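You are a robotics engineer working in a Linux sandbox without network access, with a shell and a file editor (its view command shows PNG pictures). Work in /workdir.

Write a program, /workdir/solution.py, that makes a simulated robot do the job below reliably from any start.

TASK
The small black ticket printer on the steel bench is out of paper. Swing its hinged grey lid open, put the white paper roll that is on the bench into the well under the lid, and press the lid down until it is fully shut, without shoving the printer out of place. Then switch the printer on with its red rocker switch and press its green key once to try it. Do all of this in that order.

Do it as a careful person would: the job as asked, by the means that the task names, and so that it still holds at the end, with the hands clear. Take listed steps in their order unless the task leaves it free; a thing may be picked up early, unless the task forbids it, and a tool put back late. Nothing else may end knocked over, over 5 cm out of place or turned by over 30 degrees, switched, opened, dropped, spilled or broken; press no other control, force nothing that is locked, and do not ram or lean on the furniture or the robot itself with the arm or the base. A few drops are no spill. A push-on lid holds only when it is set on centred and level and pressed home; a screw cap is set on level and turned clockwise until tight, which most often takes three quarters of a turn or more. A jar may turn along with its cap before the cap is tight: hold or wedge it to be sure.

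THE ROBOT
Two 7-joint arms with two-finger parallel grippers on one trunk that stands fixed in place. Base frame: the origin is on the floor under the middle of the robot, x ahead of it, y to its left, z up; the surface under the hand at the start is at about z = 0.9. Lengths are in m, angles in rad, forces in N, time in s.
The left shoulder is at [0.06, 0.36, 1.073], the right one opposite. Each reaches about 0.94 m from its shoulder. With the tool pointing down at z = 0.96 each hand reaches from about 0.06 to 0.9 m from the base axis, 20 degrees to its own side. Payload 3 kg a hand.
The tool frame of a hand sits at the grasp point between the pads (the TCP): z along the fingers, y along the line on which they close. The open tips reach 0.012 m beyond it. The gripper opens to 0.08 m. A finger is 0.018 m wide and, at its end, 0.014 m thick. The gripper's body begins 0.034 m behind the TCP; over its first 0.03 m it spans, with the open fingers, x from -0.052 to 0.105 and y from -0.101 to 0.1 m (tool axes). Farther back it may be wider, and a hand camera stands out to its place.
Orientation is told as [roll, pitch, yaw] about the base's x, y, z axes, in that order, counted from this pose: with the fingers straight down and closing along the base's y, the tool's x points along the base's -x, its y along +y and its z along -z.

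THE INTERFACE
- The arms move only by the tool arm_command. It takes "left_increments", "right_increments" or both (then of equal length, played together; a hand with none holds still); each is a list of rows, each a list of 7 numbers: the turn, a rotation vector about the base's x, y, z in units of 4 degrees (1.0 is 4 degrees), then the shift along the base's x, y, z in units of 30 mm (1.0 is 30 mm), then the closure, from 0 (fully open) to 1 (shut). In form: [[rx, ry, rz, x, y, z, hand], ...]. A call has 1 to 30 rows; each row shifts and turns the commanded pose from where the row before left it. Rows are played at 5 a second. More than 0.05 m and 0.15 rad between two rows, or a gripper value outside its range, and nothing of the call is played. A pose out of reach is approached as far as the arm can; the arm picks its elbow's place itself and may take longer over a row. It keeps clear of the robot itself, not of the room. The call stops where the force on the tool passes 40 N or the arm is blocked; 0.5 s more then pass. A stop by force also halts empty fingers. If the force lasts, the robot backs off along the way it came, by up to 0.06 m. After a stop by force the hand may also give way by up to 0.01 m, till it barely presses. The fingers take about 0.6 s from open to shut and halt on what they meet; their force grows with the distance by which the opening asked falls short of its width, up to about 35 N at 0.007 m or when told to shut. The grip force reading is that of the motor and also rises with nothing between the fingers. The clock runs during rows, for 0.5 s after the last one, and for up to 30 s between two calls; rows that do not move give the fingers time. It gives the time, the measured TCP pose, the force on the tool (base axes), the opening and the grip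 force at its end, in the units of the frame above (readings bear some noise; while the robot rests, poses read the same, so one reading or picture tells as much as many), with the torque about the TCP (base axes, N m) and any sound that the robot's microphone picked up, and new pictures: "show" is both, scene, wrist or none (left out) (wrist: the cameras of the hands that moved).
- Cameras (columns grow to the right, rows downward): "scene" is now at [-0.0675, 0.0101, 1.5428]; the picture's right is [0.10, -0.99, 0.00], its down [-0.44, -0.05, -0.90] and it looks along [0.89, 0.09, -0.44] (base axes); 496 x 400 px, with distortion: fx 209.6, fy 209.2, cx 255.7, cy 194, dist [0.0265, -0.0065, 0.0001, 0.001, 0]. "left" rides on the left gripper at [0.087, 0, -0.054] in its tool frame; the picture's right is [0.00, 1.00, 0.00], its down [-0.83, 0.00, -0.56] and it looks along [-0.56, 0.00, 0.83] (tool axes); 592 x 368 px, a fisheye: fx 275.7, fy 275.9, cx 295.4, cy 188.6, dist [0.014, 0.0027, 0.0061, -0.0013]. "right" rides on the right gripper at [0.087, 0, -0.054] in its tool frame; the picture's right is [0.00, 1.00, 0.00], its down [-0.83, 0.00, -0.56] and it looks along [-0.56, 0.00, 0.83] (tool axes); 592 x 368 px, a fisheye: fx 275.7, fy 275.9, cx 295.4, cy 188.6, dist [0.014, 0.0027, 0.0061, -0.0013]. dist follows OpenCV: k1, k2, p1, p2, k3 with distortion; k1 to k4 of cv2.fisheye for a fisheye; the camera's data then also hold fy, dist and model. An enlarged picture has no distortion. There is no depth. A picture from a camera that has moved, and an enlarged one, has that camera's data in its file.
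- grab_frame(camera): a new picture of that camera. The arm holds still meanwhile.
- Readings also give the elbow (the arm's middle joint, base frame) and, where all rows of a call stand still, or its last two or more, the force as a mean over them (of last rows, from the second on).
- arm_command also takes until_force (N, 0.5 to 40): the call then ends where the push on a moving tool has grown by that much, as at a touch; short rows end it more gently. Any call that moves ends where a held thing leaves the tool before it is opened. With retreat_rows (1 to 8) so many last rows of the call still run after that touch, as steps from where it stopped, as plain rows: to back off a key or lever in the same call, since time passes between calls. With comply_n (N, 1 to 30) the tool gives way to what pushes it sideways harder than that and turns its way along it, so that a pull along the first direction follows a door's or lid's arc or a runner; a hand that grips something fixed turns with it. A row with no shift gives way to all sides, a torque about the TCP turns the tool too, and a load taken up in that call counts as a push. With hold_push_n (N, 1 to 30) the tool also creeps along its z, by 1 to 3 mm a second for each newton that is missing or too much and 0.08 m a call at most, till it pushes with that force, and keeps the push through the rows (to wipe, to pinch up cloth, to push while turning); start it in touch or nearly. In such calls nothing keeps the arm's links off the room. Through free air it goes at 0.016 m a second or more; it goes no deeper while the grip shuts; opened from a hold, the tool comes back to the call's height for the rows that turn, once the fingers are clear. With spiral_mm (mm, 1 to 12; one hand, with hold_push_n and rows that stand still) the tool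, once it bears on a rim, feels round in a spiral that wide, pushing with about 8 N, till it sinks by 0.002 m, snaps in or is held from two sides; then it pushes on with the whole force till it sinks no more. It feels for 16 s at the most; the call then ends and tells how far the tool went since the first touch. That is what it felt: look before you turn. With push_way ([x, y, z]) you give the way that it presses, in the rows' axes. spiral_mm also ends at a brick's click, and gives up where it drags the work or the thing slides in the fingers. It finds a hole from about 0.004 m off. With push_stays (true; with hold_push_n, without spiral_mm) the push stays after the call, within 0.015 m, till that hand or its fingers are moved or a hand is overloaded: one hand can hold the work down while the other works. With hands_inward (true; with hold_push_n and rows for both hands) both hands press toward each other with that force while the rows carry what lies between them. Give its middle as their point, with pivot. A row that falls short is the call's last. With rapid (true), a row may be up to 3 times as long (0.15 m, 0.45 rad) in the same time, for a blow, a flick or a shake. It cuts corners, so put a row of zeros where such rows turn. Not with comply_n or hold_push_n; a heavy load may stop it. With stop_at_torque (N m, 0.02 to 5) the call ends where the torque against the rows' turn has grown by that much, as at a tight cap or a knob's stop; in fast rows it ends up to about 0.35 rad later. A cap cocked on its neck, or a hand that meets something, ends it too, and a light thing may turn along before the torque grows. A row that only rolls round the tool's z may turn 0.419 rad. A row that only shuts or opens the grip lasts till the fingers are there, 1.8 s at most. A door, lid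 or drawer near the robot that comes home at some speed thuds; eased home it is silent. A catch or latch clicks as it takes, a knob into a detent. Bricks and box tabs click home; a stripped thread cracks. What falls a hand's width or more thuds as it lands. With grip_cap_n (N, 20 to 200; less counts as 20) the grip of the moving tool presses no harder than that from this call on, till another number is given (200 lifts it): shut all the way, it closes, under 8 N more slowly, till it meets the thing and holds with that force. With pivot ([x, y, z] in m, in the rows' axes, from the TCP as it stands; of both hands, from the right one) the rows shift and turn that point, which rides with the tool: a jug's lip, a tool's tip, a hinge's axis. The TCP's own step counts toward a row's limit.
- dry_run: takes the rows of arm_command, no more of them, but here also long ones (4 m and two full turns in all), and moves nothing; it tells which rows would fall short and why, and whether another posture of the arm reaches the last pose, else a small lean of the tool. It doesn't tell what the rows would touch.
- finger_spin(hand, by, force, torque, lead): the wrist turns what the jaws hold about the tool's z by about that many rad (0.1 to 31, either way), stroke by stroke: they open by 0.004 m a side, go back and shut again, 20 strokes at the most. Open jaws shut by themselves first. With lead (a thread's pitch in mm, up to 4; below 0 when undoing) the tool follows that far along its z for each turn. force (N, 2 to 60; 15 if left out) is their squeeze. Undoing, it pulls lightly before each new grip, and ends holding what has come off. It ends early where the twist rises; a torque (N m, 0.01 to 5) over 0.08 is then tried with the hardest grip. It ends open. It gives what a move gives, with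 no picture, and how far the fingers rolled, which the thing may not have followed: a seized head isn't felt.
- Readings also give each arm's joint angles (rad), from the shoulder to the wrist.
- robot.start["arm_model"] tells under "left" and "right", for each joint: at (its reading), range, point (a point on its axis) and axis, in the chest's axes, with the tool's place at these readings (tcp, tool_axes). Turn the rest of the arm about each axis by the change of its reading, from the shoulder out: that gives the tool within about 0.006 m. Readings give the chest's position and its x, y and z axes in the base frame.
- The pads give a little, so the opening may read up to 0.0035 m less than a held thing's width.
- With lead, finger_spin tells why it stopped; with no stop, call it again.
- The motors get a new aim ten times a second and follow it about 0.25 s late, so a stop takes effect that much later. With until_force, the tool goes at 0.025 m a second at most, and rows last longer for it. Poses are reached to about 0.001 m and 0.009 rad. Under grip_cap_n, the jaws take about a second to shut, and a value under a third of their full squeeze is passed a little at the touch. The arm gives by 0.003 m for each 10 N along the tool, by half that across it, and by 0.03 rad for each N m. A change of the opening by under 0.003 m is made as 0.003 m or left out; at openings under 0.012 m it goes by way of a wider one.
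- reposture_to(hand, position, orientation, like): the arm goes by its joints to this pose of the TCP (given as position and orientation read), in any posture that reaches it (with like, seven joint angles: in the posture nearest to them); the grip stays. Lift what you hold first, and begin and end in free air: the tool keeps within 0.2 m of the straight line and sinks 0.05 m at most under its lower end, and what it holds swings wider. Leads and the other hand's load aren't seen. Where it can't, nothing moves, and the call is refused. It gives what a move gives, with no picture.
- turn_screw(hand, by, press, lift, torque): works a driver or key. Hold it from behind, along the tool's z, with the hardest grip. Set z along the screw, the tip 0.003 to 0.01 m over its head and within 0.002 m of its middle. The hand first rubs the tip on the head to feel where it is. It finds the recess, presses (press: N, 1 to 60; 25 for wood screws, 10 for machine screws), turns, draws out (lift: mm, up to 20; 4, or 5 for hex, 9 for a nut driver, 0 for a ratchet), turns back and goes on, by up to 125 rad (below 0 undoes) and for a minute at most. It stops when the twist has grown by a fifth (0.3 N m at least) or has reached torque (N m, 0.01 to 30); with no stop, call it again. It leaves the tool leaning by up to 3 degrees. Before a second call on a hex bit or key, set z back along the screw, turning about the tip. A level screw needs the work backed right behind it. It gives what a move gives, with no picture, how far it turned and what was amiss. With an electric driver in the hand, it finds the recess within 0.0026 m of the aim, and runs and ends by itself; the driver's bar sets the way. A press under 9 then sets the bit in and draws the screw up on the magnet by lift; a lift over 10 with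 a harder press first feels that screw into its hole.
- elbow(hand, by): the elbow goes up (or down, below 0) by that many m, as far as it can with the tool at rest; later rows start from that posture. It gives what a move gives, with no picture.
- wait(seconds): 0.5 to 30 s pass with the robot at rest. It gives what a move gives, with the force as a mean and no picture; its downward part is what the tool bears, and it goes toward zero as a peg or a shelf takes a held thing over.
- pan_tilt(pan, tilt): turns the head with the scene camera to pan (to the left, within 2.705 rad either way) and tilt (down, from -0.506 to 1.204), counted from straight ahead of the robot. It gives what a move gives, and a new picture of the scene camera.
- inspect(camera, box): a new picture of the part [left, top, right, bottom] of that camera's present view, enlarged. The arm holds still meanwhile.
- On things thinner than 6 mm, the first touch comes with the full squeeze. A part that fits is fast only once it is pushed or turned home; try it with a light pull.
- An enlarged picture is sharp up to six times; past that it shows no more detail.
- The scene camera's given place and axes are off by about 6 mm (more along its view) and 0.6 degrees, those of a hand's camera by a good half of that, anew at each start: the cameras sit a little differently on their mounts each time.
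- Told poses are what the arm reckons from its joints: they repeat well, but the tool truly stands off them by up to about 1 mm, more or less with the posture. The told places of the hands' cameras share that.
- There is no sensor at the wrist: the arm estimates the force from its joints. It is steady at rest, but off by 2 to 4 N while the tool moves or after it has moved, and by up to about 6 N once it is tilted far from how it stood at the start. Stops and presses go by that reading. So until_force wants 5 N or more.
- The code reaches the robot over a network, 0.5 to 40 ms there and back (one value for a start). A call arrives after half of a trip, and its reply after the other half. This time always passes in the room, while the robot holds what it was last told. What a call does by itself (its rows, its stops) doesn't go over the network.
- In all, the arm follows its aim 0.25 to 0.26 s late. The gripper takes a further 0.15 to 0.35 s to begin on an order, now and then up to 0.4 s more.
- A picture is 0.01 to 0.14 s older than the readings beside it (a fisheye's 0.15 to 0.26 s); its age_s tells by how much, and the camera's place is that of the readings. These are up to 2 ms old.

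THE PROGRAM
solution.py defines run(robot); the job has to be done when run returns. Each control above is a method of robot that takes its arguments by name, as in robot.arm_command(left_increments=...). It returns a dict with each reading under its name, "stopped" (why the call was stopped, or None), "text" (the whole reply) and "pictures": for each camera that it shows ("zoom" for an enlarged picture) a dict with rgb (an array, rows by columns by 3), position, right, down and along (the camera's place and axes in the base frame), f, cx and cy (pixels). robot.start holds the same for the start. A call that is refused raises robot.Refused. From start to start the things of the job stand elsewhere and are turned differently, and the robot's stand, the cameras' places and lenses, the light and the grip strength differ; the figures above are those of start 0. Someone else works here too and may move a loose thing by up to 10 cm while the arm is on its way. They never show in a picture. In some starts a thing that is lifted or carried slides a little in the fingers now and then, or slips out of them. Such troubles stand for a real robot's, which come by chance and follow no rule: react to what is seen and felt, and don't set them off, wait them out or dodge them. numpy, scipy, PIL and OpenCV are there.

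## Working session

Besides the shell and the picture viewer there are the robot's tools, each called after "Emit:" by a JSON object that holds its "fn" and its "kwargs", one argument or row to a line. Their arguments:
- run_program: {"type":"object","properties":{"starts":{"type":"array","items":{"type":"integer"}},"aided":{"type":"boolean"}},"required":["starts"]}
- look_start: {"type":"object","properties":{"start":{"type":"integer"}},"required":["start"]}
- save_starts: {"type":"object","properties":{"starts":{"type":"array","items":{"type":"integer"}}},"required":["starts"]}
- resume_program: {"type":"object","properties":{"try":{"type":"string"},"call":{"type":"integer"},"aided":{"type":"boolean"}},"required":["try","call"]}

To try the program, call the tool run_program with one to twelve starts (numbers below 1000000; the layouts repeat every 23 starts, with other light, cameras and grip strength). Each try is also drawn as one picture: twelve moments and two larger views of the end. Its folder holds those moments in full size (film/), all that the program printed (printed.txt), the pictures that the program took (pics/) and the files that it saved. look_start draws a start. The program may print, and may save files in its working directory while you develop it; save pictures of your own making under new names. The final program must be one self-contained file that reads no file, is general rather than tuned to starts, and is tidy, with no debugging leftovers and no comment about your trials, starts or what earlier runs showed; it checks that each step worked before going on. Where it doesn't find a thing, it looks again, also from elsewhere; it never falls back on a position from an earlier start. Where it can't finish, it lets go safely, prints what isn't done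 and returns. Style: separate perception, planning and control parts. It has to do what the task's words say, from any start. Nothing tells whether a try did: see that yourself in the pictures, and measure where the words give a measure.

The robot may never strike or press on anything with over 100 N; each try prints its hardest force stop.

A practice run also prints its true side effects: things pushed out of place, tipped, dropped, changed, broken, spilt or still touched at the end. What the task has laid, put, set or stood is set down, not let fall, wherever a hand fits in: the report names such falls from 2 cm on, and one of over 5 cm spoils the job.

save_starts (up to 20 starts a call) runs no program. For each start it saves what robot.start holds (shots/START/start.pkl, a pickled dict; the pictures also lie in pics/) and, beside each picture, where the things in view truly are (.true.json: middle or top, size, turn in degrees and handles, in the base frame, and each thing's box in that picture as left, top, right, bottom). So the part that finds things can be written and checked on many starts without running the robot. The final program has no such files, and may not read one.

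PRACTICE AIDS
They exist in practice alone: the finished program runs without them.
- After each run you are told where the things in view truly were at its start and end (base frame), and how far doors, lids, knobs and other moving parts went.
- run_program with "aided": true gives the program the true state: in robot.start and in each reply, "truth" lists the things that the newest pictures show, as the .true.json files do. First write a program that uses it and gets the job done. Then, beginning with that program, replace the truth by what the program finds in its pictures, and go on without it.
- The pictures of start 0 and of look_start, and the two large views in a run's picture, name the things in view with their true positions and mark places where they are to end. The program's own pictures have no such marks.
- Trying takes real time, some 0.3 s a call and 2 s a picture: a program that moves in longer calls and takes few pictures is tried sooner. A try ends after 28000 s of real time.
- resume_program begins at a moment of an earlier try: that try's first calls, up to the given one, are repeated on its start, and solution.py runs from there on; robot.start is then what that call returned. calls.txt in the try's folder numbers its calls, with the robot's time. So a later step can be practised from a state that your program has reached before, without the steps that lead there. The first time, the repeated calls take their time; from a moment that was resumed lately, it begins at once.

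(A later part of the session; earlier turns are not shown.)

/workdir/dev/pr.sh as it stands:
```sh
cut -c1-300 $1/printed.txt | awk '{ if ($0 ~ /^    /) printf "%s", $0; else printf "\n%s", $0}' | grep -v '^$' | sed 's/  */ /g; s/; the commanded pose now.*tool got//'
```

```bash
cd /workdir; bash dev/pr.sh runs/010_start0 | cut -c1-260; echo; bash dev/pr.sh runs/009_start0 | cut -c1-250 | head -60
```

```text
r t 36.4 p [0.4792, 0.0111, 1.0447] ('e', [-0.9, 0.1, 0.8]) o [ 0. -40. -1.] F [-2.2, -0.4, 0.4] w 0.0795 0.1 q4 2.363 
r t 37.6 p [0.5056, 0.0116, 0.9835] ('e', [-0.3, 0.6, 0.2]) o [ 0. -40. -1.] F [-2.9, 0.3, 0.9] w 0.0795 0.0 q4 2.3 
r t 38.8 p [0.5384, 0.0114, 0.9448] ('e', [0.4, 0.4, -0.2]) o [ 0. -40. -1.] F [-2.7, 0.0, 0.2] w 0.0795 0.0 q4 2.206 
r t 40.4 p [0.5379, 0.0113, 0.9447] ('e', [-0.1, 0.3, -0.3]) o [ 0. -40. -0.] F [-2.7, 0.21, -0.52] w 0.0533 35.6 q4 2.208 
r t 41.4 p [0.5375, 0.0115, 0.9744] ('e', [-0.5, 0.5, -0.6]) o [ 0. -40. -1.] F [-3.1, 0.5, -1.4] w 0.0533 34.3 q4 2.222 
r t 43.7 p [0.5194, -0.03, 0.9651] ('e', [-0.6, 0.0, 0.1]) o [ 0. 0. -40.] F [-0.3, 0.3, -0.7] w 0.0533 34.9 q4 2.124 
r t 46.5 p [0.5198, -0.0496, 0.946] ('e', [-0.2, 0.4, 1.0]) o [ 0. 50. -90.] F [-0.1, -1.9, -3.3] w 0.0533 35.4 q4 2.33 ('roll', [0.52, -0.036, 0.946], 180.0, 90) ('printer', [0.748, -0.161, 0.937], -90.0, 0)
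r t 48.4 p [0.5201, -0.0501, 0.9265] ('e', [0.1, -0.1, 6.5]) o [ 0. 50. -90.] F [-1.1, -2.2, -1.3] w 0.0533 35.3 q4 2.323 stopped in row 7 (right hand): the force on the tool changed by as much as was asked ('roll', [0.521, -0.037, 0.927], 180.0, 90) ('printer
r t 50.0 p [0.5201, -0.05, 0.9265] ('e', [0.0, 0.1, 0.0]) o [ 0. 50. -90.] F [-1.25, -2.0, -1.36] w 0.08 0.1 q4 2.323 ('roll', [0.517, -0.037, 0.927], 180.0, 90) ('printer', [0.748, -0.161, 0.937], -90.0, 0)
r t 51.1 p [0.5188, -0.0963, 0.995] ('e', [-1.0, -0.1, 0.1]) o [ 0. 50. -90.] F [-0.8, -2.6, -2.4] w 0.08 0.1 q4 2.384 ('roll', [0.517, -0.037, 0.927], 180.0, 90) ('printer', [0.748, -0.161, 0.937], -90.0, 0)
r t 54.9 p [0.5, -0.0396, 1.0306] ('e', [0.0, 0.4, 0.6]) o [-1. -8. -0.] F [-0.6, -0.8, -1.3] w 0.08 0.1 q4 2.225 ('roll', [0.517, -0.037, 0.927], 180.0, 90) ('printer', [0.748, -0.161, 0.937], -90.0, 0)
{'name': 'ticket paper roll', 'centre': [0.517, -0.037, 0.927], 'size': [0.054, 0.054, 0.06], 'yaw': 180.0, 'tilt': 90, 'foot_top_z': [0.895, 0.959]}
r t 55.9 p [0.5167, -0.0364, 0.9772] ('e', [-0.3, 0.6, 0.2]) o [-1. -8. -0.] F [-0.7, 0.3, 1.2] w 0.08 0.0 q4 2.218 
r t 57.2 p [0.5169, -0.0362, 0.9472] ('e', [-0.1, 0.8, 0.2]) o [-1. -8. -0.] F [-1.0, 1.2, 1.0] w 0.08 0.0 q4 2.234 
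r t 58.9 p [0.5169, -0.0362, 0.9472] ('e', [-0.1, 0.8, 0.2]) o [-1. -8. -0.] F [-0.84, 1.19, 0.96] w 0.0598 35.3 q4 2.232 
r t 60.2 p [0.517, -0.0372, 1.047] ('e', [0.0, -0.2, -0.0]) o [-0. -8. -0.] F [-0.7, 0.3, -2.1] w 0.0598 34.9 q4 2.152 
r t 62.8 p [0.7818, -0.1611, 1.0475] ('e', [-0.2, -0.1, 0.5]) o [-0. -8. -0.] F [-1.3, 0.0, -1.4] w 0.0598 35.4 q4 1.3 ('roll', [0.782, -0.162, 1.027], 180.0, 90) ('printer', [0.748, -0.161, 0.937], -90.0, 0)
r t 64.1 p [0.782, -0.1607, 0.9812] ('e', [0.0, 0.3, 1.2]) o [-0. -8. -0.] F [-0.3, 0.2, -1.4] w 0.0598 34.9 q4 1.386 
r t 66.2 p [0.7813, -0.1604, 0.9584] ('e', [-0.7, 0.6, 8.4]) o [-0. -8. -0.] F [-0.5, -0.2, 0.7] w 0.0598 34.8 q4 1.407 stopped in row 7 (right hand): the force on the tool changed by as much as was asked ('roll', [0.781, -0.162, 0.938], 180.0, 90) ('printer',
r t 67.7 p [0.7824, -0.1598, 0.959] ('e', [1.1, 0.6, 0.6]) o [-0. -8. -0.] F [-0.6, 0.75, 1.42] w 0.065 0.0 q4 1.4 ('roll', [0.783, -0.162, 0.938], 180.0, 90) ('printer', [0.748, -0.161, 0.937], -90.0, 0)
r t 69.3 p [0.7824, -0.1616, 1.0198] ('e', [0.4, -0.6, -0.2]) o [ 0. -8. -0.] F [-0.9, 0.4, -0.4] w 0.0658 0.1 q4 1.344 ('roll', [0.783, -0.162, 0.938], 180.0, 90) ('printer', [0.748, -0.161, 0.937], -90.0, 0)
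r t 70.6 p [0.7603, -0.1606, 1.13] ('e', [0.3, -0.6, 0.0]) o [ 0. -8. -0.] F [-2.2, -0.5, 1.1] w 0.0658 0.0 q4 1.26 ('roll', [0.783, -0.162, 0.938], 180.0, 90) ('printer', [0.748, -0.161, 0.937], -90.0, 0)
r t 72.3 p [0.8206, -0.1601, 1.1396] ('e', [0.6, -0.1, -0.4]) o [ 0. -45. 0.] F [-3.6, 0.6, -0.2] w 0.0688 0.0 q4 1.581 
r t 73.6 p [0.8955, -0.1614, 1.1137] ('e', [0.7, -0.4, -0.3]) o [ 0. -45. 0.] F [-3.1, 0.2, 0.3] w 0.0688 0.0 q4 1.204 
r t 74.8 p [0.8913, -0.1619, 1.093] ('e', [0.1, -0.9, -0.3]) o [ 0. -45. 0.] F [-3.1, 0.0, 1.2] w 0.0688 0.1 q4 1.253 
r t 76.1 p [0.8594, -0.1616, 1.1003] ('e', [0.3, -0.6, -0.1]) o [ 0. -37. 0.] F [-1.2, 0.4, 0.7] w 0.0688 0.1 q4 1.34 ('lid', 89.3) ('printer', [0.748, -0.161, 0.937], -90.0, 0)
r t 77.5 p [0.8269, -0.1622, 1.0996] ('e', [0.6, -1.2, 0.6]) o [ 0. -30. 0.] F [-0.1, 0.1, 0.1] w 0.0688 0.1 q4 1.408 ('lid', 74.1) ('printer', [0.748, -0.161, 0.937], -90.0, 0)
r t 78.6 p [0.8059, -0.161, 1.0943] ('e', [0.8, 0.0, 0.9]) o [ 0. -25. 0.] F [-0.7, 0.2, 0.9] w 0.0688 0.0 q4 1.449 ('lid', 58.5) ('printer', [0.748, -0.161, 0.937], -90.0, 0)
r t 80.7 p [0.6965, -0.1254, 1.0101] ('e', [0.5, -0.4, 0.1]) o [ -0. -15. 0.] F [-0.79, -0.45, -0.21] w 0.0 27.3 q4 1.833 heard: click
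r t 82.7 p [0.6976, -0.1256, 0.9917] ('e', [1.6, -0.6, 4.7]) o [ -0. -15. 0.] F [-1.4, 0.4, 2.7] w 0.0 27.6 q4 1.843 stopped in row 6 (right hand): the force on the tool changed by as much as was asked heard: click
r t 83.5 p [0.6957, -0.1246, 1.0096] ('e', [-0.3, 0.4, -0.4]) o [ 0. -15. -0.] F [-0.7, -0.3, -0.7] w 0.0 27.4 q4 1.833 
r t 84.6 p [0.6883, -0.1902, 1.0101] ('e', [-0.7, -0.2, 0.1]) o [ 0. -15. 0.] F [-0.1, 1.0, -0.9] w 0.0 26.8 q4 1.96 
r t 86.7 p [0.6881, -0.1896, 0.989] ('e', [-0.9, 0.4, 6.0]) o [ 0. -15. 0.] F [-0.7, 0.4, 2.1] w 0.0 27.2 q4 1.972 stopped in row 7 (right hand): the force on the tool changed by as much as was asked heard: click
r t 87.6 p [0.6802, -0.1804, 1.029] ('e', [0.2, -0.4, -1.0]) o [ 0. -15. 0.] F [-1.5, 0.7, -1.9] w 0.0 26.8 q4 1.962 
r t 89.0 p [0.6202, -0.1605, 1.049] ('e', [0.2, -0.5, -1.0]) o [ 0. -15. -0.] F [-1.4, 0.4, -0.7] w 0.08 0.1 q4 2.138 
r t 91.5 p [0.6203, -0.1605, 1.049] o [ 0. -15. 0.] F [-1.43, 0.55, -0.84] w 0.08 0.0 q4 2.136 

-17
r t 3.0 p [0.6966, -0.159, 1.0474] ('e', [-0.9, 1.0, 0.0]) o [ 0. -28. -0.] F [-1.0, 0.1, 0.8] w 0.064 0.0 q4 2.021 
r t 5.9 p [0.7247, -0.1598, 0.9944] ('e', [-1.0, 0.2, -0.0]) o [ 0. -28. -0.] F [-2.0, 0.1, 0.2] w 0.064 0.1 q4 1.951 
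r t 8.4 p [0.7247, -0.1585, 0.9944] ('e', [-1.0, 1.5, -0.0]) o [ -0. -28. 0.] F [-1.84, 0.92, 1.08] w 0.0438 17.5 q4 1.95 ('lid', -0.0) ('printer', [0.747, -0.16, 0.937], -90.0, 0)
r t 9.8 p [0.7283, -0.1588, 1.0101] ('e', [-1.2, 1.2, -1.0]) o [ 0. -20. 0.] F [-4.7, 3.2, -0.3] w 0.0438 17.1 q4 1.836 ('lid', 7.4) ('printer', [0.747, -0.16, 0.937], -90.0, 0)
r t 11.7 p [0.7333, -0.159, 1.025] ('e', [-1.6, 1.0, -2.1]) o [ 0. -16. 0.] F [-2.1, 3.0, -2.6] w 0.0438 22.2 q4 1.752 ('lid', 14.8) ('printer', [0.747, -0.16, 0.937], -90.0, 0)
r t 13.0 p [0.741, -0.1589, 1.0404] ('e', [-1.0, 1.1, -1.9]) o [ 0. -16. 0.] F [-3.0, 2.7, -2.9] w 0.0438 22.8 q4 1.702 ('lid', 22.8) ('printer', [0.747, -0.16, 0.937], -90.0, 0)
r t 14.4 p [0.7504, -0.1592, 1.0548] ('e', [-0.7, 0.8, -1.7]) o [ 0. -16. -0.] F [-3.6, 1.2, -2.0] w 0.0438 21.8 q4 1.641 ('lid', 30.7) ('printer', [0.748, -0.161, 0.937], -90.0, 0)
r t 15.7 p [0.7616, -0.1597, 1.0679] ('e', [-0.6, 0.3, -1.4]) o [ 0. -16. -0.] F [-3.0, 0.9, -4.4] w 0.0438 22.9 q4 1.571 ('lid', 38.6) ('printer', [0.748, -0.161, 0.937], -90.0, 0)
r t 17.1 p [0.7738, -0.1595, 1.0797] ('e', [-1.3, 0.5, -0.8]) o [ 0. -16. -0.] F [-4.7, 0.5, -3.7] w 0.0438 22.6 q4 1.489 ('lid', 46.5) ('printer', [0.748, -0.161, 0.937], -90.0, 0)
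r t 18.4 p [0.7882, -0.1594, 1.09] ('e', [-1.2, 0.6, 0.2]) o [ 0. -17. -0.] F [-4.4, 0.7, -0.4] w 0.0438 22.3 q4 1.396 ('lid', 54.5) ('printer', [0.748, -0.161, 0.937], -90.0, 0)
r t 19.8 p [0.8039, -0.1594, 1.0977] ('e', [-1.1, 0.6, 0.6]) o [ 0. -17. 0.] F [-5.5, -0.3, 2.0] w 0.0438 21.8 q4 1.288 ('lid', 62.7) ('printer', [0.748, -0.161, 0.937], -90.0, 0)
r t 21.2 p [0.8195, -0.1595, 1.1027] ('e', [-2.0, 0.5, 0.5]) o [ 0. -17. 0.] F [-5.4, 1.2, 2.1] w 0.0438 21.7 q4 1.168 ('lid', 70.2) ('printer', [0.748, -0.161, 0.937], -90.0, 0)
r t 22.5 p [0.8369, -0.1597, 1.1053] ('e', [-1.8, 0.3, 0.3]) o [ 0. -17. 0.] F [-5.4, 0.9, 0.5] w 0.0438 21.9 q4 1.014 ('lid', 78.5) ('printer', [0.748, -0.161, 0.937], -90.0, 0)
r t 24.2 p [0.838, -0.1594, 1.1042] ('e', [-0.7, 0.6, -0.8]) o [ 0. -17. -0.] F [-2.76, -0.36, -0.44] w 0.0638 0.2 q4 1.028 ('lid', 78.5) ('printer', [0.748, -0.161, 0.937], -90.0, 0)
r t 25.2 p [0.8185, -0.1598, 1.1341] ('e', [-0.2, 0.2, -0.9]) o [ -0. -28. 0.] F [-1.0, 0.8, -0.3] w 0.0638 0.1 q4 1.382 ('lid', 78.5) ('printer', [0.748, -0.161, 0.937], -90.0, 0)
r t 27.4 p [0.7689, -0.1599, 1.1298] ('e', [-1.1, 0.1, -0.2]) o [ 0. -28. -0.] F [-1.5, -0.2, -0.6] w 0.0307 0.0 q4 1.639 ('lid', 78.5) ('printer', [0.748, -0.161, 0.937], -90.0, 0)
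r t 28.6 p [0.7933, -0.1598, 1.0601] ('e', [-0.6, 0.2, -0.5]) o [ 0. -35. 0.] F [-1.8, -0.6, -0.3] w 0.0046 0.1 q4 1.705 ('lid', 78.5) ('printer', [0.748, -0.161, 0.937], -90.0, 0)
r t 29.7 p [0.8092, -0.1594, 1.0673] ('e', [-0.3, 0.6, -1.2]) o [ 0. -35. 0.] F [-3.0, -0.4, 0.2] w 0.0 16.5 q4 1.625 ('lid', 78.5) ('printer', [0.748, -0.161, 0.937], -90.0, 0)
r t 30.9 p [0.8263, -0.1591, 1.073] ('e', [-0.0, 0.9, -0.6]) o [ 0. -35. 0.] F [-2.4, -0.7, 0.1] w 0.0 16.1 q4 1.536 ('lid', 85.9) ('printer', [0.748, -0.161, 0.937], -90.0, 0)
r t 32.0 p [0.8381, -0.16, 1.0748] ('e', [-0.4, 0.0, -0.6]) o [ 0. -35. 0.] F [-3.1, 1.1, 0.2] w 0.0 16.4 q4 1.473 ('lid', 93.4) ('printer', [0.748, -0.161, 0.937], -90.0, 0)
r t 32.9 p [0.8469, -0.1591, 1.0751] ('e', [-0.4, 0.9, -0.6]) o [ 0. -35. 0.] F [-2.4, 0.2, 0.2] w 0.0 16.7 q4 1.422 ('lid', 98.8) ('printer', [0.748, -0.161, 0.937], -90.0, 0)
r t 34.3 p [0.7602, -0.16, 1.1294] ('e', [0.2, 0.0, -0.6]) o [ 0. -8. 0.] F [-0.4, -0.1, -0.4] w 0.0795 0.1 q4 1.279 ('lid', 98.8) ('printer', [0.748, -0.161, 0.937], -90.0, 0)
r t 36.9 p [0.538, 0.0113, 1.0498] ('e', [0.0, 0.3, -0.2]) o [-0. -8. 0.] F [-0.7, -0.8, -1.0] w 0.0795 0.0 q4 1.979 
r t 38.6 p [0.5379, 0.0116, 0.9487] ('e', [-0.1, 0.6, -0.3]) o [ 0. -8. 0.] F [-1.1, -0.4, 1.0] w 0.0795 0.1 q4 2.072 
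r t 40.4 p [0.5379, 0.0117, 0.9488] ('e', [-0.1, 0.7, -0.2]) o [-0. -8. 0.] F [-1.24, -0.54, 0.99] w 0.0534 34.6 q4 2.072 
r t 41.7 p [0.5381, 0.0109, 1.0598] ('e', [0.1, -0.1, -0.2]) o [-0. -8. 0.] F [-0.9, 0.7, -2.4] w 0.0534 35.2 q4 1.965 
r t 43.9 p [0.6808, -0.16, 1.0602] ('e', [0.8, 0.0, 0.2]) o [ 0. -8. -0.] F [-1.2, 1.6, -1.4] w 0.0534 35.4 q4 1.798 ('roll', [0.681, -0.161, 1.042], -85.0, 0) ('printer', [0.748, -0.161, 0.937], -90.0, 0)
r t 45.3 p [0.7824, -0.1608, 1.0496] ('e', [0.4, 0.2, -0.4]) o [-0. -8. -0.] F [-1.0, -0.7, -1.0] w 0.0534 34.5 q4 1.307 
r t 48.6 p [0.7821, -0.1607, 0.9797] ('e', [0.1, 0.3, -0.3]) o [-0. -8. -0.] F [-0.7, 0.4, -0.4] w 0.0534 34.9 q4 1.401 
r t 50.7 p [0.7825, -0.1608, 0.9598] ('e', [0.5, 0.2, 9.8]) o [-0. -8. -0.] F [0.0, 0.4, 1.2] w 0.0534 34.7 q4 1.421 stopped in row 8 (right hand): the force on the tool changed by as much as was asked ('roll', [0.782, -0.162, 0.941], -85.0, 0) ('pri
r t 52.3 p [0.7825, -0.1609, 0.9598] ('e', [0.0, -0.1, 0.0]) o [-0. -8. -0.] F [-0.03, 0.39, 1.39] w 0.0624 0.0 q4 1.421 
r t 53.9 p [0.782, -0.1611, 1.0293] ('e', [0.0, -0.1, -0.7]) o [-0. -8. -0.] F [-0.8, -0.4, -0.8] w 0.0624 0.1 q4 1.346 
r t 55.2 p [0.7599, -0.1595, 1.1293] ('e', [-0.1, 0.5, -0.7]) o [-0. -8. -0.] F [0.0, -0.1, 0.2] w 0.0624 0.1 q4 1.274 ('lid', 98.8) ('roll', [0.782, -0.162, 0.941], -85.0, 0) ('printer', [0.748, -0.161, 0.937], -90.0, 0)
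r t 57.0 p [0.8199, -0.1597, 1.14] ('e', [-0.1, 0.3, 0.0]) o [ 0. -45. -0.] F [-3.2, 0.2, 0.5] w 0.0685 0.0 q4 1.611 
r t 58.1 p [0.8936, -0.1595, 1.1142] ('e', [-0.2, 0.5, 0.2]) o [ 0. -45. -0.] F [-4.1, 0.3, 0.0] w 0.0685 0.0 q4 1.237 ('lid', 98.8) ('printer', [0.748, -0.161, 0.937], -90.0, 0)
r t 59.6 p [0.8897, -0.1593, 1.0936] ('e', [-0.5, 0.7, 0.3]) o [ 0. -45. -0.] F [-2.2, 0.7, 0.5] w 0.0685 0.0 q4 1.29 ('lid', 98.8) ('printer', [0.748, -0.161, 0.937], -90.0, 0)
r t 62.4 p [0.8693, -0.1598, 1.0994] ('e', [0.3, 0.2, 0.4]) o [ 0. -40. -0.] F [-1.5, -0.19, 0.1] w 0.0685 0.1 q4 1.347 ('lid', 94.1) ('printer', [0.748, -0.161, 0.937], -90.0, 0)
r t 65.1 p [0.8475, -0.1593, 1.1009] ('e', [0.4, 0.7, -0.0]) o [ 0. -35. 0.] F [-0.33, 0.16, -0.07] w 0.0685 0.1 q4 1.393 ('lid', 83.9) ('printer', [0.748, -0.161, 0.937], -90.0, 0)
r t 67.7 p [0.8299, -0.1602, 1.1001] ('e', [0.3, -0.2, 0.4]) o [ 0. -31. 0.] F [-0.69, -0.18, 0.33] w 0.0685 0.1 q4 1.429 ('lid', 75.7) ('printer', [0.748, -0.161, 0.937], -90.0, 0)
r t 70.0 p [0.8175, -0.16, 1.0977] ('e', [0.8, 0.0, 0.5]) o [ -0. -28. 0.] F [-1.05, -0.75, 0.38] w 0.0685 0.0 q4 1.45 ('lid', 69.5) ('printer', [0.748, -0.161, 0.937], -90.0, 0)
r t 72.1 p [0.8092, -0.1598, 1.0953] ('e', [1.0, 0.2, 0.5]) o [ 0. -26. 0.] F [-0.42, -0.14, 0.76] w 0.0685 0.0 q4 1.463 heard: click ('lid', -0.0) ('printer', [0.748, -0.161, 0.937], -90.0, 0)
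r t 74.3 p [0.8007, -0.1594, 1.0924] ('e', [0.8, 0.6, 0.6]) o [ 0. -24. 0.] F [-1.37, 0.02, 1.0] w 0.0685 0.2 q4 1.471 ('lid', -0.0) ('printer', [0.748, -0.161, 0.937], -90.0, 0)
r t 76.4 p [0.7925, -0.1596, 1.0885] ('e', [0.6, 0.4, 0.3]) o [ 0. -22. 0.] F [-1.71, 0.36, -0.05] w 0.0685 0.0 q4 1.487 ('lid', -0.0) ('printer', [0.748, -0.161, 0.937], -90.0, 0)
r t 78.5 p [0.7843, -0.1601, 1.0844] ('e', [0.2, -0.1, 0.3]) o [ 0. -20. 0.] F [0.2, -0.23, 0.33] w 0.0685 0.0 q4 1.497 ('lid', -0.0) ('printer', [0.748, -0.161, 0.937], -90.0, 0)
r t 80.7 p [0.7769, -0.1597, 1.0797] ('e', [0.2, 0.3, 0.2]) o [ -0. -18. 0.] F [-0.17, 0.07, 1.01] w 0.0685 0.0 q4 1.503 ('lid', -0.0) ('printer', [0.748, -0.161, 0.937], -90.0, 0)
r t 82.8 p [0.7701, -0.1595, 1.0749] ('e', [0.5, 0.5, 0.6]) o [ 0. -16. 0.] F [-0.87, -1.06, 1.17] w 0.0685 0.0 q4 1.508 ('lid', -0.0) ('printer', [0.748, -0.161, 0.937], -90.0, 0)
r t 84.3 p [0.7449, -0.1598, 1.0207] ('e', [-0.1, 0.2, 0.7]) o [ 0. -15. 0.] F [-0.1, -1.1, 0.6] w 0.0 25.9 q4 1.681 ('lid', -0.0) ('printer', [0.748, -0.161, 0.937], -90.0, 0)
r t 86.9 p [0.7455, -0.1599, 0.9955] ('e', [0.5, 0.1, 15.5]) o [ 0. -15. 0.] F [-1.3, 0.1, 1.0] w 0.0 25.9 q4 1.703 stopped in row 10 (right hand): the force on the tool changed by as much as was asked ('lid', -0.0) ('printer', [0.748, -0.161, 0.937]
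r t 87.6 p [0.7443, -0.1605, 1.0192] ('e', [-0.7, -0.5, -0.8]) o [ 0. -15. 0.] F [-1.7, 1.2, -1.3] w 0.0 25.2 q4 1.688 ('lid', -0.0) ('printer', [0.748, -0.161, 0.937], -90.0, 0)
r t 88.8 p [0.6971, -0.1251, 0.9989] ('e', [0.1, -0.1, -0.1]) o [ 0. -15. 0.] F [-0.6, -0.6, -0.8] w 0.0 25.5 q4 1.855 
r t 89.9 p [0.6968, -0.1247, 0.9933] ('e', [-0.2, 0.3, 0.3]) o [ 0. -15. 0.] F [-0.8, -0.29, 1.77] w 0.0 25.3 q4 1.857 ('switch', 7.4) ('key', -0.0) ('printer', [0.748, -0.161, 0.937], -90.0, 0)
r t 91.1 p [0.6966, -0.125, 0.9915] ('e', [-0.4, 0.0, -0.5]) o [ 0. -15. 0.] F [-0.1, 0.4, 2.41] w 0.0 26.2 q4 1.861 heard: click ('switch', -8.0) ('key', -0.0) ('printer', [0.748, -0.161, 0.937], -90.0, 0)
r t 92.2 p [0.6965, -0.125, 0.9915] ('e', [-0.5, 0.0, 0.5]) o [ 0. -15. 0.] F [-1.16, 0.57, 3.03] w 0.0 25.7 q4 1.861 ('switch', -8.0) ('key', -0.0) ('printer', [0.748, -0.161, 0.937], -90.0, 0)
r t 93.3 p [0.6965, -0.125, 0.9915] ('e', [-0.5, 0.0, 1.5]) o [ 0. -15. 0.] F [-1.55, 0.31, 4.78] w 0.0 25.4 q4 1.862 ('switch', -8.0) ('key', -0.0) ('printer', [0.748, -0.161, 0.937], -90.0, 0)
r t 94.5 p [0.6965, -0.125, 0.9915] ('e', [-0.5, 0.0, 2.5]) o [ 0. -15. 0.] F [-1.95, 0.04, 6.39] w 0.0 25.5 q4 1.862 ('switch', -8.0) ('key', -0.0) ('printer', [0.748, -0.161, 0.937], -90.0, 0)
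r t 95.6 p [0.6965, -0.125, 0.9915] ('e', [-0.5, 0.0, 3.5]) o [ 0. -15. 0.] F [-2.36, -0.21, 8.04] w 0.0 25.6 q4 1.862 ('switch', -8.0) ('key', -0.0) ('printer', [0.748, -0.161, 0.937], -90.0, 0)
r t 96.8 p [0.6965, -0.125, 0.9915] ('e', [-0.5, 0.0, 4.5]) o [ 0. -15. 0.] F [-2.75, -0.45, 9.67] w 0.0 26.1 q4 1.862 ('switch', -8.0) ('key', -0.0) ('printer', [0.748, -0.161, 0.937], -90.0, 0)
r t 97.9 p [0.6965, -0.125, 0.9915] ('e', [-0.5, 0.0, 5.5]) o [ 0. -15. 0.] F [-3.12, -0.67, 11.28] w 0.0 26.1 q4 1.862 ('switch', -8.0) ('key', -0.0) ('printer', [0.748, -0.161, 0.937], -90.0, 0)
r t 99.0 p [0.6965, -0.125, 0.9915] ('e', [-0.5, 0.0, 6.5]) o [ 0. -15. 0.] F [-3.49, -0.92, 12.88] w 0.0 25.2 q4 1.862 ('switch', -8.0) ('key', -0.0) ('printer', [0.748, -0.161, 0.937], -90.0, 0)
```

```bash
cd /workdir; for r in 003 004 005 006 007 008; do echo "== $r"; sed -n '/^def run/,$p' runs/${r}_start0/solution.py | cut -c1-170 | head -34;  bash dev/pr.sh runs/${r}_start0 | grep -o "F \[[^]]*\]\|('lid', [-0-9.]*)\|'printer', \[[^]]*\]" | tr '\n' ' ' | cut -c1-1300; echo; done
```

```text
== 003
def run(robot):
    b=B(robot)
    r=b.go('right',[.70,-.16,1.12],rpy())
    print(r['text']); print(list(r.keys()))
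    r=b.snap('right','a'); print(r['text']); print(list(r.keys()))
    r=b.snap('right','az',[196,60,396,260]); print(r['text']); print({k:(v.shape if k=='rgb' else v) for k,v in r['pictures']['zoom'].items()})
    b.go('right',[.69,-.16,1.03],rpy())
    b.snap('right','b')
    b.go('right',[.70,-.16,1.06],rpy(0,15,0))
    b.snap('right','c')
    b.go('right',[.70,-.16,1.10],rpy(0,0,0))
    b.go('right',[.73,-.25,1.10],rpy(0,0,70))
    b.go('right',[.73,-.27,1.00],rpy(0,-25,80))
    b.snap('right','d')
    b.snap('right','dz',[146,0,446,200])
    b.snap('left','e')
    b.snap('scene','f')
    r=robot.dry_run(left_increments=[[0,-60/4,0,(.954-.467)/.03,(.064-.131)/.03,(.95-1.33)/.03,0]])
    print(r)
    r=robot.dry_run(left_increments=[[0,-60/4,0,(.854-.467)/.03,(.064-.131)/.03,(.95-1.33)/.03,0]])
    print(r)
F [-0.9, -0.4, -0.1] F [-0.9, -0.3, 0.3] F [-0.7, -0.9, -0.6] F [0.3, -0.5, -0.7] F [-1.1, 0.5, -0.5] F [-1.0, -1.0, -1.6] 

== 004
def run(robot):
    b=B(robot)
    b.go('right',[.66,-.30,1.10],rpy(0,0,70))
    b.go('right',[.72,-.33,0.985],rpy(0,-20,88))
    b.snap('right','d')
    b.snap('right','dz',[200,190,400,330])
    b.snap('right','dz2',[265,215,345,295])
    b.go('right',[.66,-.30,1.10],rpy(0,0,70))
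    b.go('right',[.728,-.16,1.05],rpy(0,0,0),g=.2)
    b.snap('right','e',[216,190,376,350])
    b.go('right',[.728,-.16,1.05],rpy(0,0,0),g=1,hold=5)
    b.snap('right','e2',[216,190,376,350])
    b.go('left',[.62,.05,1.2],rpy(0,0,-60))
    b.go('left',[.70,.02,1.06],rpy(0,-35,-80))
    b.snap('left','f')
    b.snap('left','f2',[176,100,416,340])
    b.go('left',[.60,.05,1.06],rpy(0,-35,-60))
    b.go('right',[.70,-.16,1.05],rpy(0,0,80),g=0)
    b.go('left',[.68,.02,1.06],rpy(0,-35,-85))
    b.snap('left','g')
    b.snap('left','g2',[176,100,416,340])
F [-1.0, 1.2, 0.2] F [-0.1, -1.1, -1.1] F [-0.3, 0.1, -1.5] F [-0.6, -1.1, -0.6] F [-0.3, -0.1, -0.1] F [-0.8, 1.8, 0.9] F [0.1, 1.2, 0.6] F [-0.1, 0.0, -0.5] F [1.0, -0.3, -0.4] F [-0.7, -0.5, 2.3] 

== 005
def run(robot):
    b=B(robot)
    piv=np.array([.847,-.16,.975])
    R=rpy(0,-25,0); z=R[:,2]
    tab=np.array([.7275,-.16,.9935])
    tcp=tab-z*.002
    b.go('right',tcp-z*.06,R,g=.2)
    b.snap('right','a')
    b.go('right',tcp,R,v=.01,until_force=8)
    b.go('right',g=1,grip_cap_n=20,hold=3); b.truth()
    b.snap('right','b')
    for th in (1,2,3,4,6,10,15,20,25):
        b.go('right',piv+Ry(th)@(tcp-piv),Ry(th)@R,v=.005); b.truth()
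    b.snap('right','c')
    b.go('right',g=.2,hold=3); b.truth()
    b.last=robot.wait(seconds=3); b.truth(); print(b.last['text'])
    b.snap('right','d')
F [-0.8, 0.0, 0.8] F [-3.7, 0.5, 2.7] F [-0.7, 3.6, 2.6] F [1.9, 5.9, -0.5] F [4.2, 5.7, -2.4] F [2.9, 6.7, -2.3] F [0.9, 4.1, -3.3] F [-2.2, 2.2, -1.1] F [-0.6, 4.2, -2.9] F [-3.2, 0.9, -0.2] F [-4.7, -2.0, 0.3] F [-4.0, -3.1, 0.9] F [-1.1, -0.3, -1.7] 

== 006
def run(robot):
    b=B(robot)
    b.go('left',[.62,.05,1.2],rpy(0,0,-60))
    b.go('left',[.76,.09,1.10],rpy(0,-45,-80))
    piv=np.array([.847,-.16,.975])
    R=rpy(0,-28,0); z=R[:,2]
    tcp=piv+[-.121,0,.020]
    b.go('right',tcp-z*.06,R,g=.2)
    b.go('right',tcp,R,v=.01,until_force=8)
    b.go('right',g=1,grip_cap_n=20,hold=3); b.truth()
    b.snap('left','b',[196,130,396,330])
    for th in range(10,101,10):
        b.go('right',piv+Ry(th)@(tcp-piv),rpy(0,-28-max(0,th-60)*.2,0),v=.004); b.truth()
        if th%20==0 or th==90: b.snap('left','b',[196,130,396,330])
    b.snap('right','c')
    b.go('right',g=.2,hold=3); b.truth()
    b.go('right',b.pose('right')[0]+[-.04,0,.02]); b.truth()
    b.snap('right','d')
    b.go('right',[.76,-.16,1.13],rpy(0,-5,0)); b.truth()
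    b.snap('right','d')
F [-0.4, -0.5, 0.4] F [-1.6, 1.2, 0.2] F [-1.8, -0.5, -0.1] F [-2.1, -0.2, 0.3] F [-0.6, 4.1, 0.2] F [-8.2, 6.0, -1.3] F [-9.9, 5.5, -0.5] F [-9.4, 4.0, 1.5] F [-13.4, 2.6, 6.5] F [-13.3, -0.2, 13.7] F [-11.9, -0.6, 17.1] F [-9.0, -1.7, 19.2] F [-5.7, -4.2, 18.1] F [-2.3, -5.4, 21.6] F [-2.7, -6.4, 23.5] F [-3.1, 1.0, 0.6] F [-2.1, 0.4, -0.3] F [0.2, -1.1, -0.7] 

== 007
def run(robot):
    b=B(robot)
    piv=np.array([.847,-.16,.975])
    def pitch(th): return min(-28+th,-10)
    def at(th,pl=np.array([-.119,0,.015]),pt=np.array([0,0,.005])):
        R=rpy(0,pitch(th),0); return piv+Ry(th)@pl-R@pt,R
    p,R=at(0); z=R[:,2]
    b.go('right',p-z*.06,R,g=.2)
    b.go('right',p,R,v=.01,until_force=8)
    b.go('right',g=1,grip_cap_n=20,hold=3); b.truth()
    for th in range(8,81,8):
        b.go('right',*at(th),v=.005); b.truth()
    b.go('right',g=.2,hold=3); b.truth()
    p,R=b.pose('right')
    b.go('right',p+Ry(80)@[-.03,0,0]); b.truth()
    b.go('right',[.77,-.16,1.13],rpy(0,-20,0),g=1); b.truth()
    R=rpy(0,-35,0)
    def push(th): return piv+Ry(th)@np.array([-.10,0,-.012])
    b.go('right',push(65),R); b.truth()
    for th in (75,85,92,97): b.go('right',push(th),R,v=.006); b.truth()
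    b.go('right',[.76,-.16,1.13],rpy(0,-8,0),g=0); b.truth()
    b.snap('right','a')
    R=rpy(0,-8,0)
    b.go('right',[.538,.011,1.05],R)
    b.snap('right','a')
    b.go('right',[.538,.011,.949],R,v=.02)
    b.go('right',g=1,grip_cap_n=200,hold=3)
    b.snap('right','a')
    b.go('right',[.538,.011,1.06],R)
    T=b.truth('ticket paper roll','ticket printer')
    c=np.array(T['ticket printer']['centre'])+[.034,0,0]
    b.go('right',[c[0],c[1],1.05],R)
    b.snap('right','a')
    b.go('right',[c[0],c[1],.98],R,v=.015,until_force=8)
F [-1.0, 0.1, 0.8] F [-2.9, 1.0, 1.6] F [-2.4, 1.5, 1.9] F [-0.5, 4.5, -3.0] F [0.0, 5.9, -2.7] F [-4.1, 6.4, -2.5] F [-4.4, 6.3, -1.5] F [-5.7, 3.9, 1.1] F [-6.0, 4.9, 2.0] F [-7.9, 2.0, 7.3] F [-7.2, 0.4, 10.0] F [-6.7, 0.1, 12.4] F [-4.7, -3.6, 15.2] F [-2.2, -1.3, 0.4] F [-0.6, 0.3, -0.7] F [-1.0, 0.1, -0.9] F [-2.3, -0.6, -0.3] F [-2.0, -0.4, -0.5] F [-1.6, -0.6, -0.6] F [-1.8, -1.0, 0.3] F [-1.7, 0.7, 0.0] F [-1.2, 0.5, -0.9] F [-0.7, 0.3, -0.3] F [-0.6, -0.4, 0.6] F [-0.7, -0.3, 0.6] F [-1.4, -0.8, -0.3] F [-0.6, -0.1, 0.1] F [-1.8, -0.3, 3.1] F [-0.7, -0.7, 1.4] F [-0.7, -0.6, -0.9] F [-0.9, 0.7, -0.3] F [-0.3, 0.2, -1.4] F [-1.5, 0.2, -0.3] F [-0.7, 0.8, 0.1] F [-0.9, 0.5, -0.1] F [-2.0, 0.0, 0.5] F [-1.7, 0.3, -0.6] F [-1.2, 0.0, -0.1] F [-1.1, 0.0, -0.1] F [-0.6, -0.1, 0.5] F [-1.0, 0.2, -0.9] F [-1.2, 0.4, 0.0] F [-0.9, -0.6, 0.4] F [-0.9, -0.6, 0.1] F [-0.9, 0.0, 0.3] F [-1.0, 0.8, 0.2] F [-1.4, 0.9, 0.7] F [-0.8, 1.3, 1.6] F [-0.9, 0.0, 1.3] F [-0.7, 0.4, 0.3] F [-1.0, -0.1, 0.4] F [-2.0, 0.3, 0.4] F [-0.1, 0.6, -0.5] F [-0.4, -0.2, -0.8] F [-0.4, 0.2, -0.1] F [-0.8, -0.7, 0.3] F [-1.3, 0.4, 0.2] F [-0.1, 0.4, 0.0] F [-0.9, 0.2, 0.6] F [-1.5, -0.1, 0.3] F [-1.6, 0.0, 0.2] F [-2.1, -1.0, 0.7] F [-2.1, -0.2, 1.3] F [-1.7, 0.6, 1.3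] F [-1.3, 0.6, -0.1] F [-1.5, 0.8, 0.

== 008
def run(robot):
    b=B(robot); show(robot.start)
    p,R=b.pose('right')
    show(b.go('right',p+Ry(80)@[-.03,0,0]))
    show(b.go('right',[.77,-.16,1.13],rpy(0,-20,0),g=1))
    r=robot.reposture_to(hand='right',position=[.74,-.16,1.14],orientation=[0,-.35,0]); show(r); b.last=r
    show(b.go('right',[.70,-.16,1.13],rpy(0,-20,0),g=1))
    show(robot.elbow(hand='right',by=.1))
    show(robot.elbow(hand='right',by=-.1))
F [-0.6, 0.3, -0.7] F [-1.2, -0.2, -0.7] F [0.0, 0.3, -1.0] 
```

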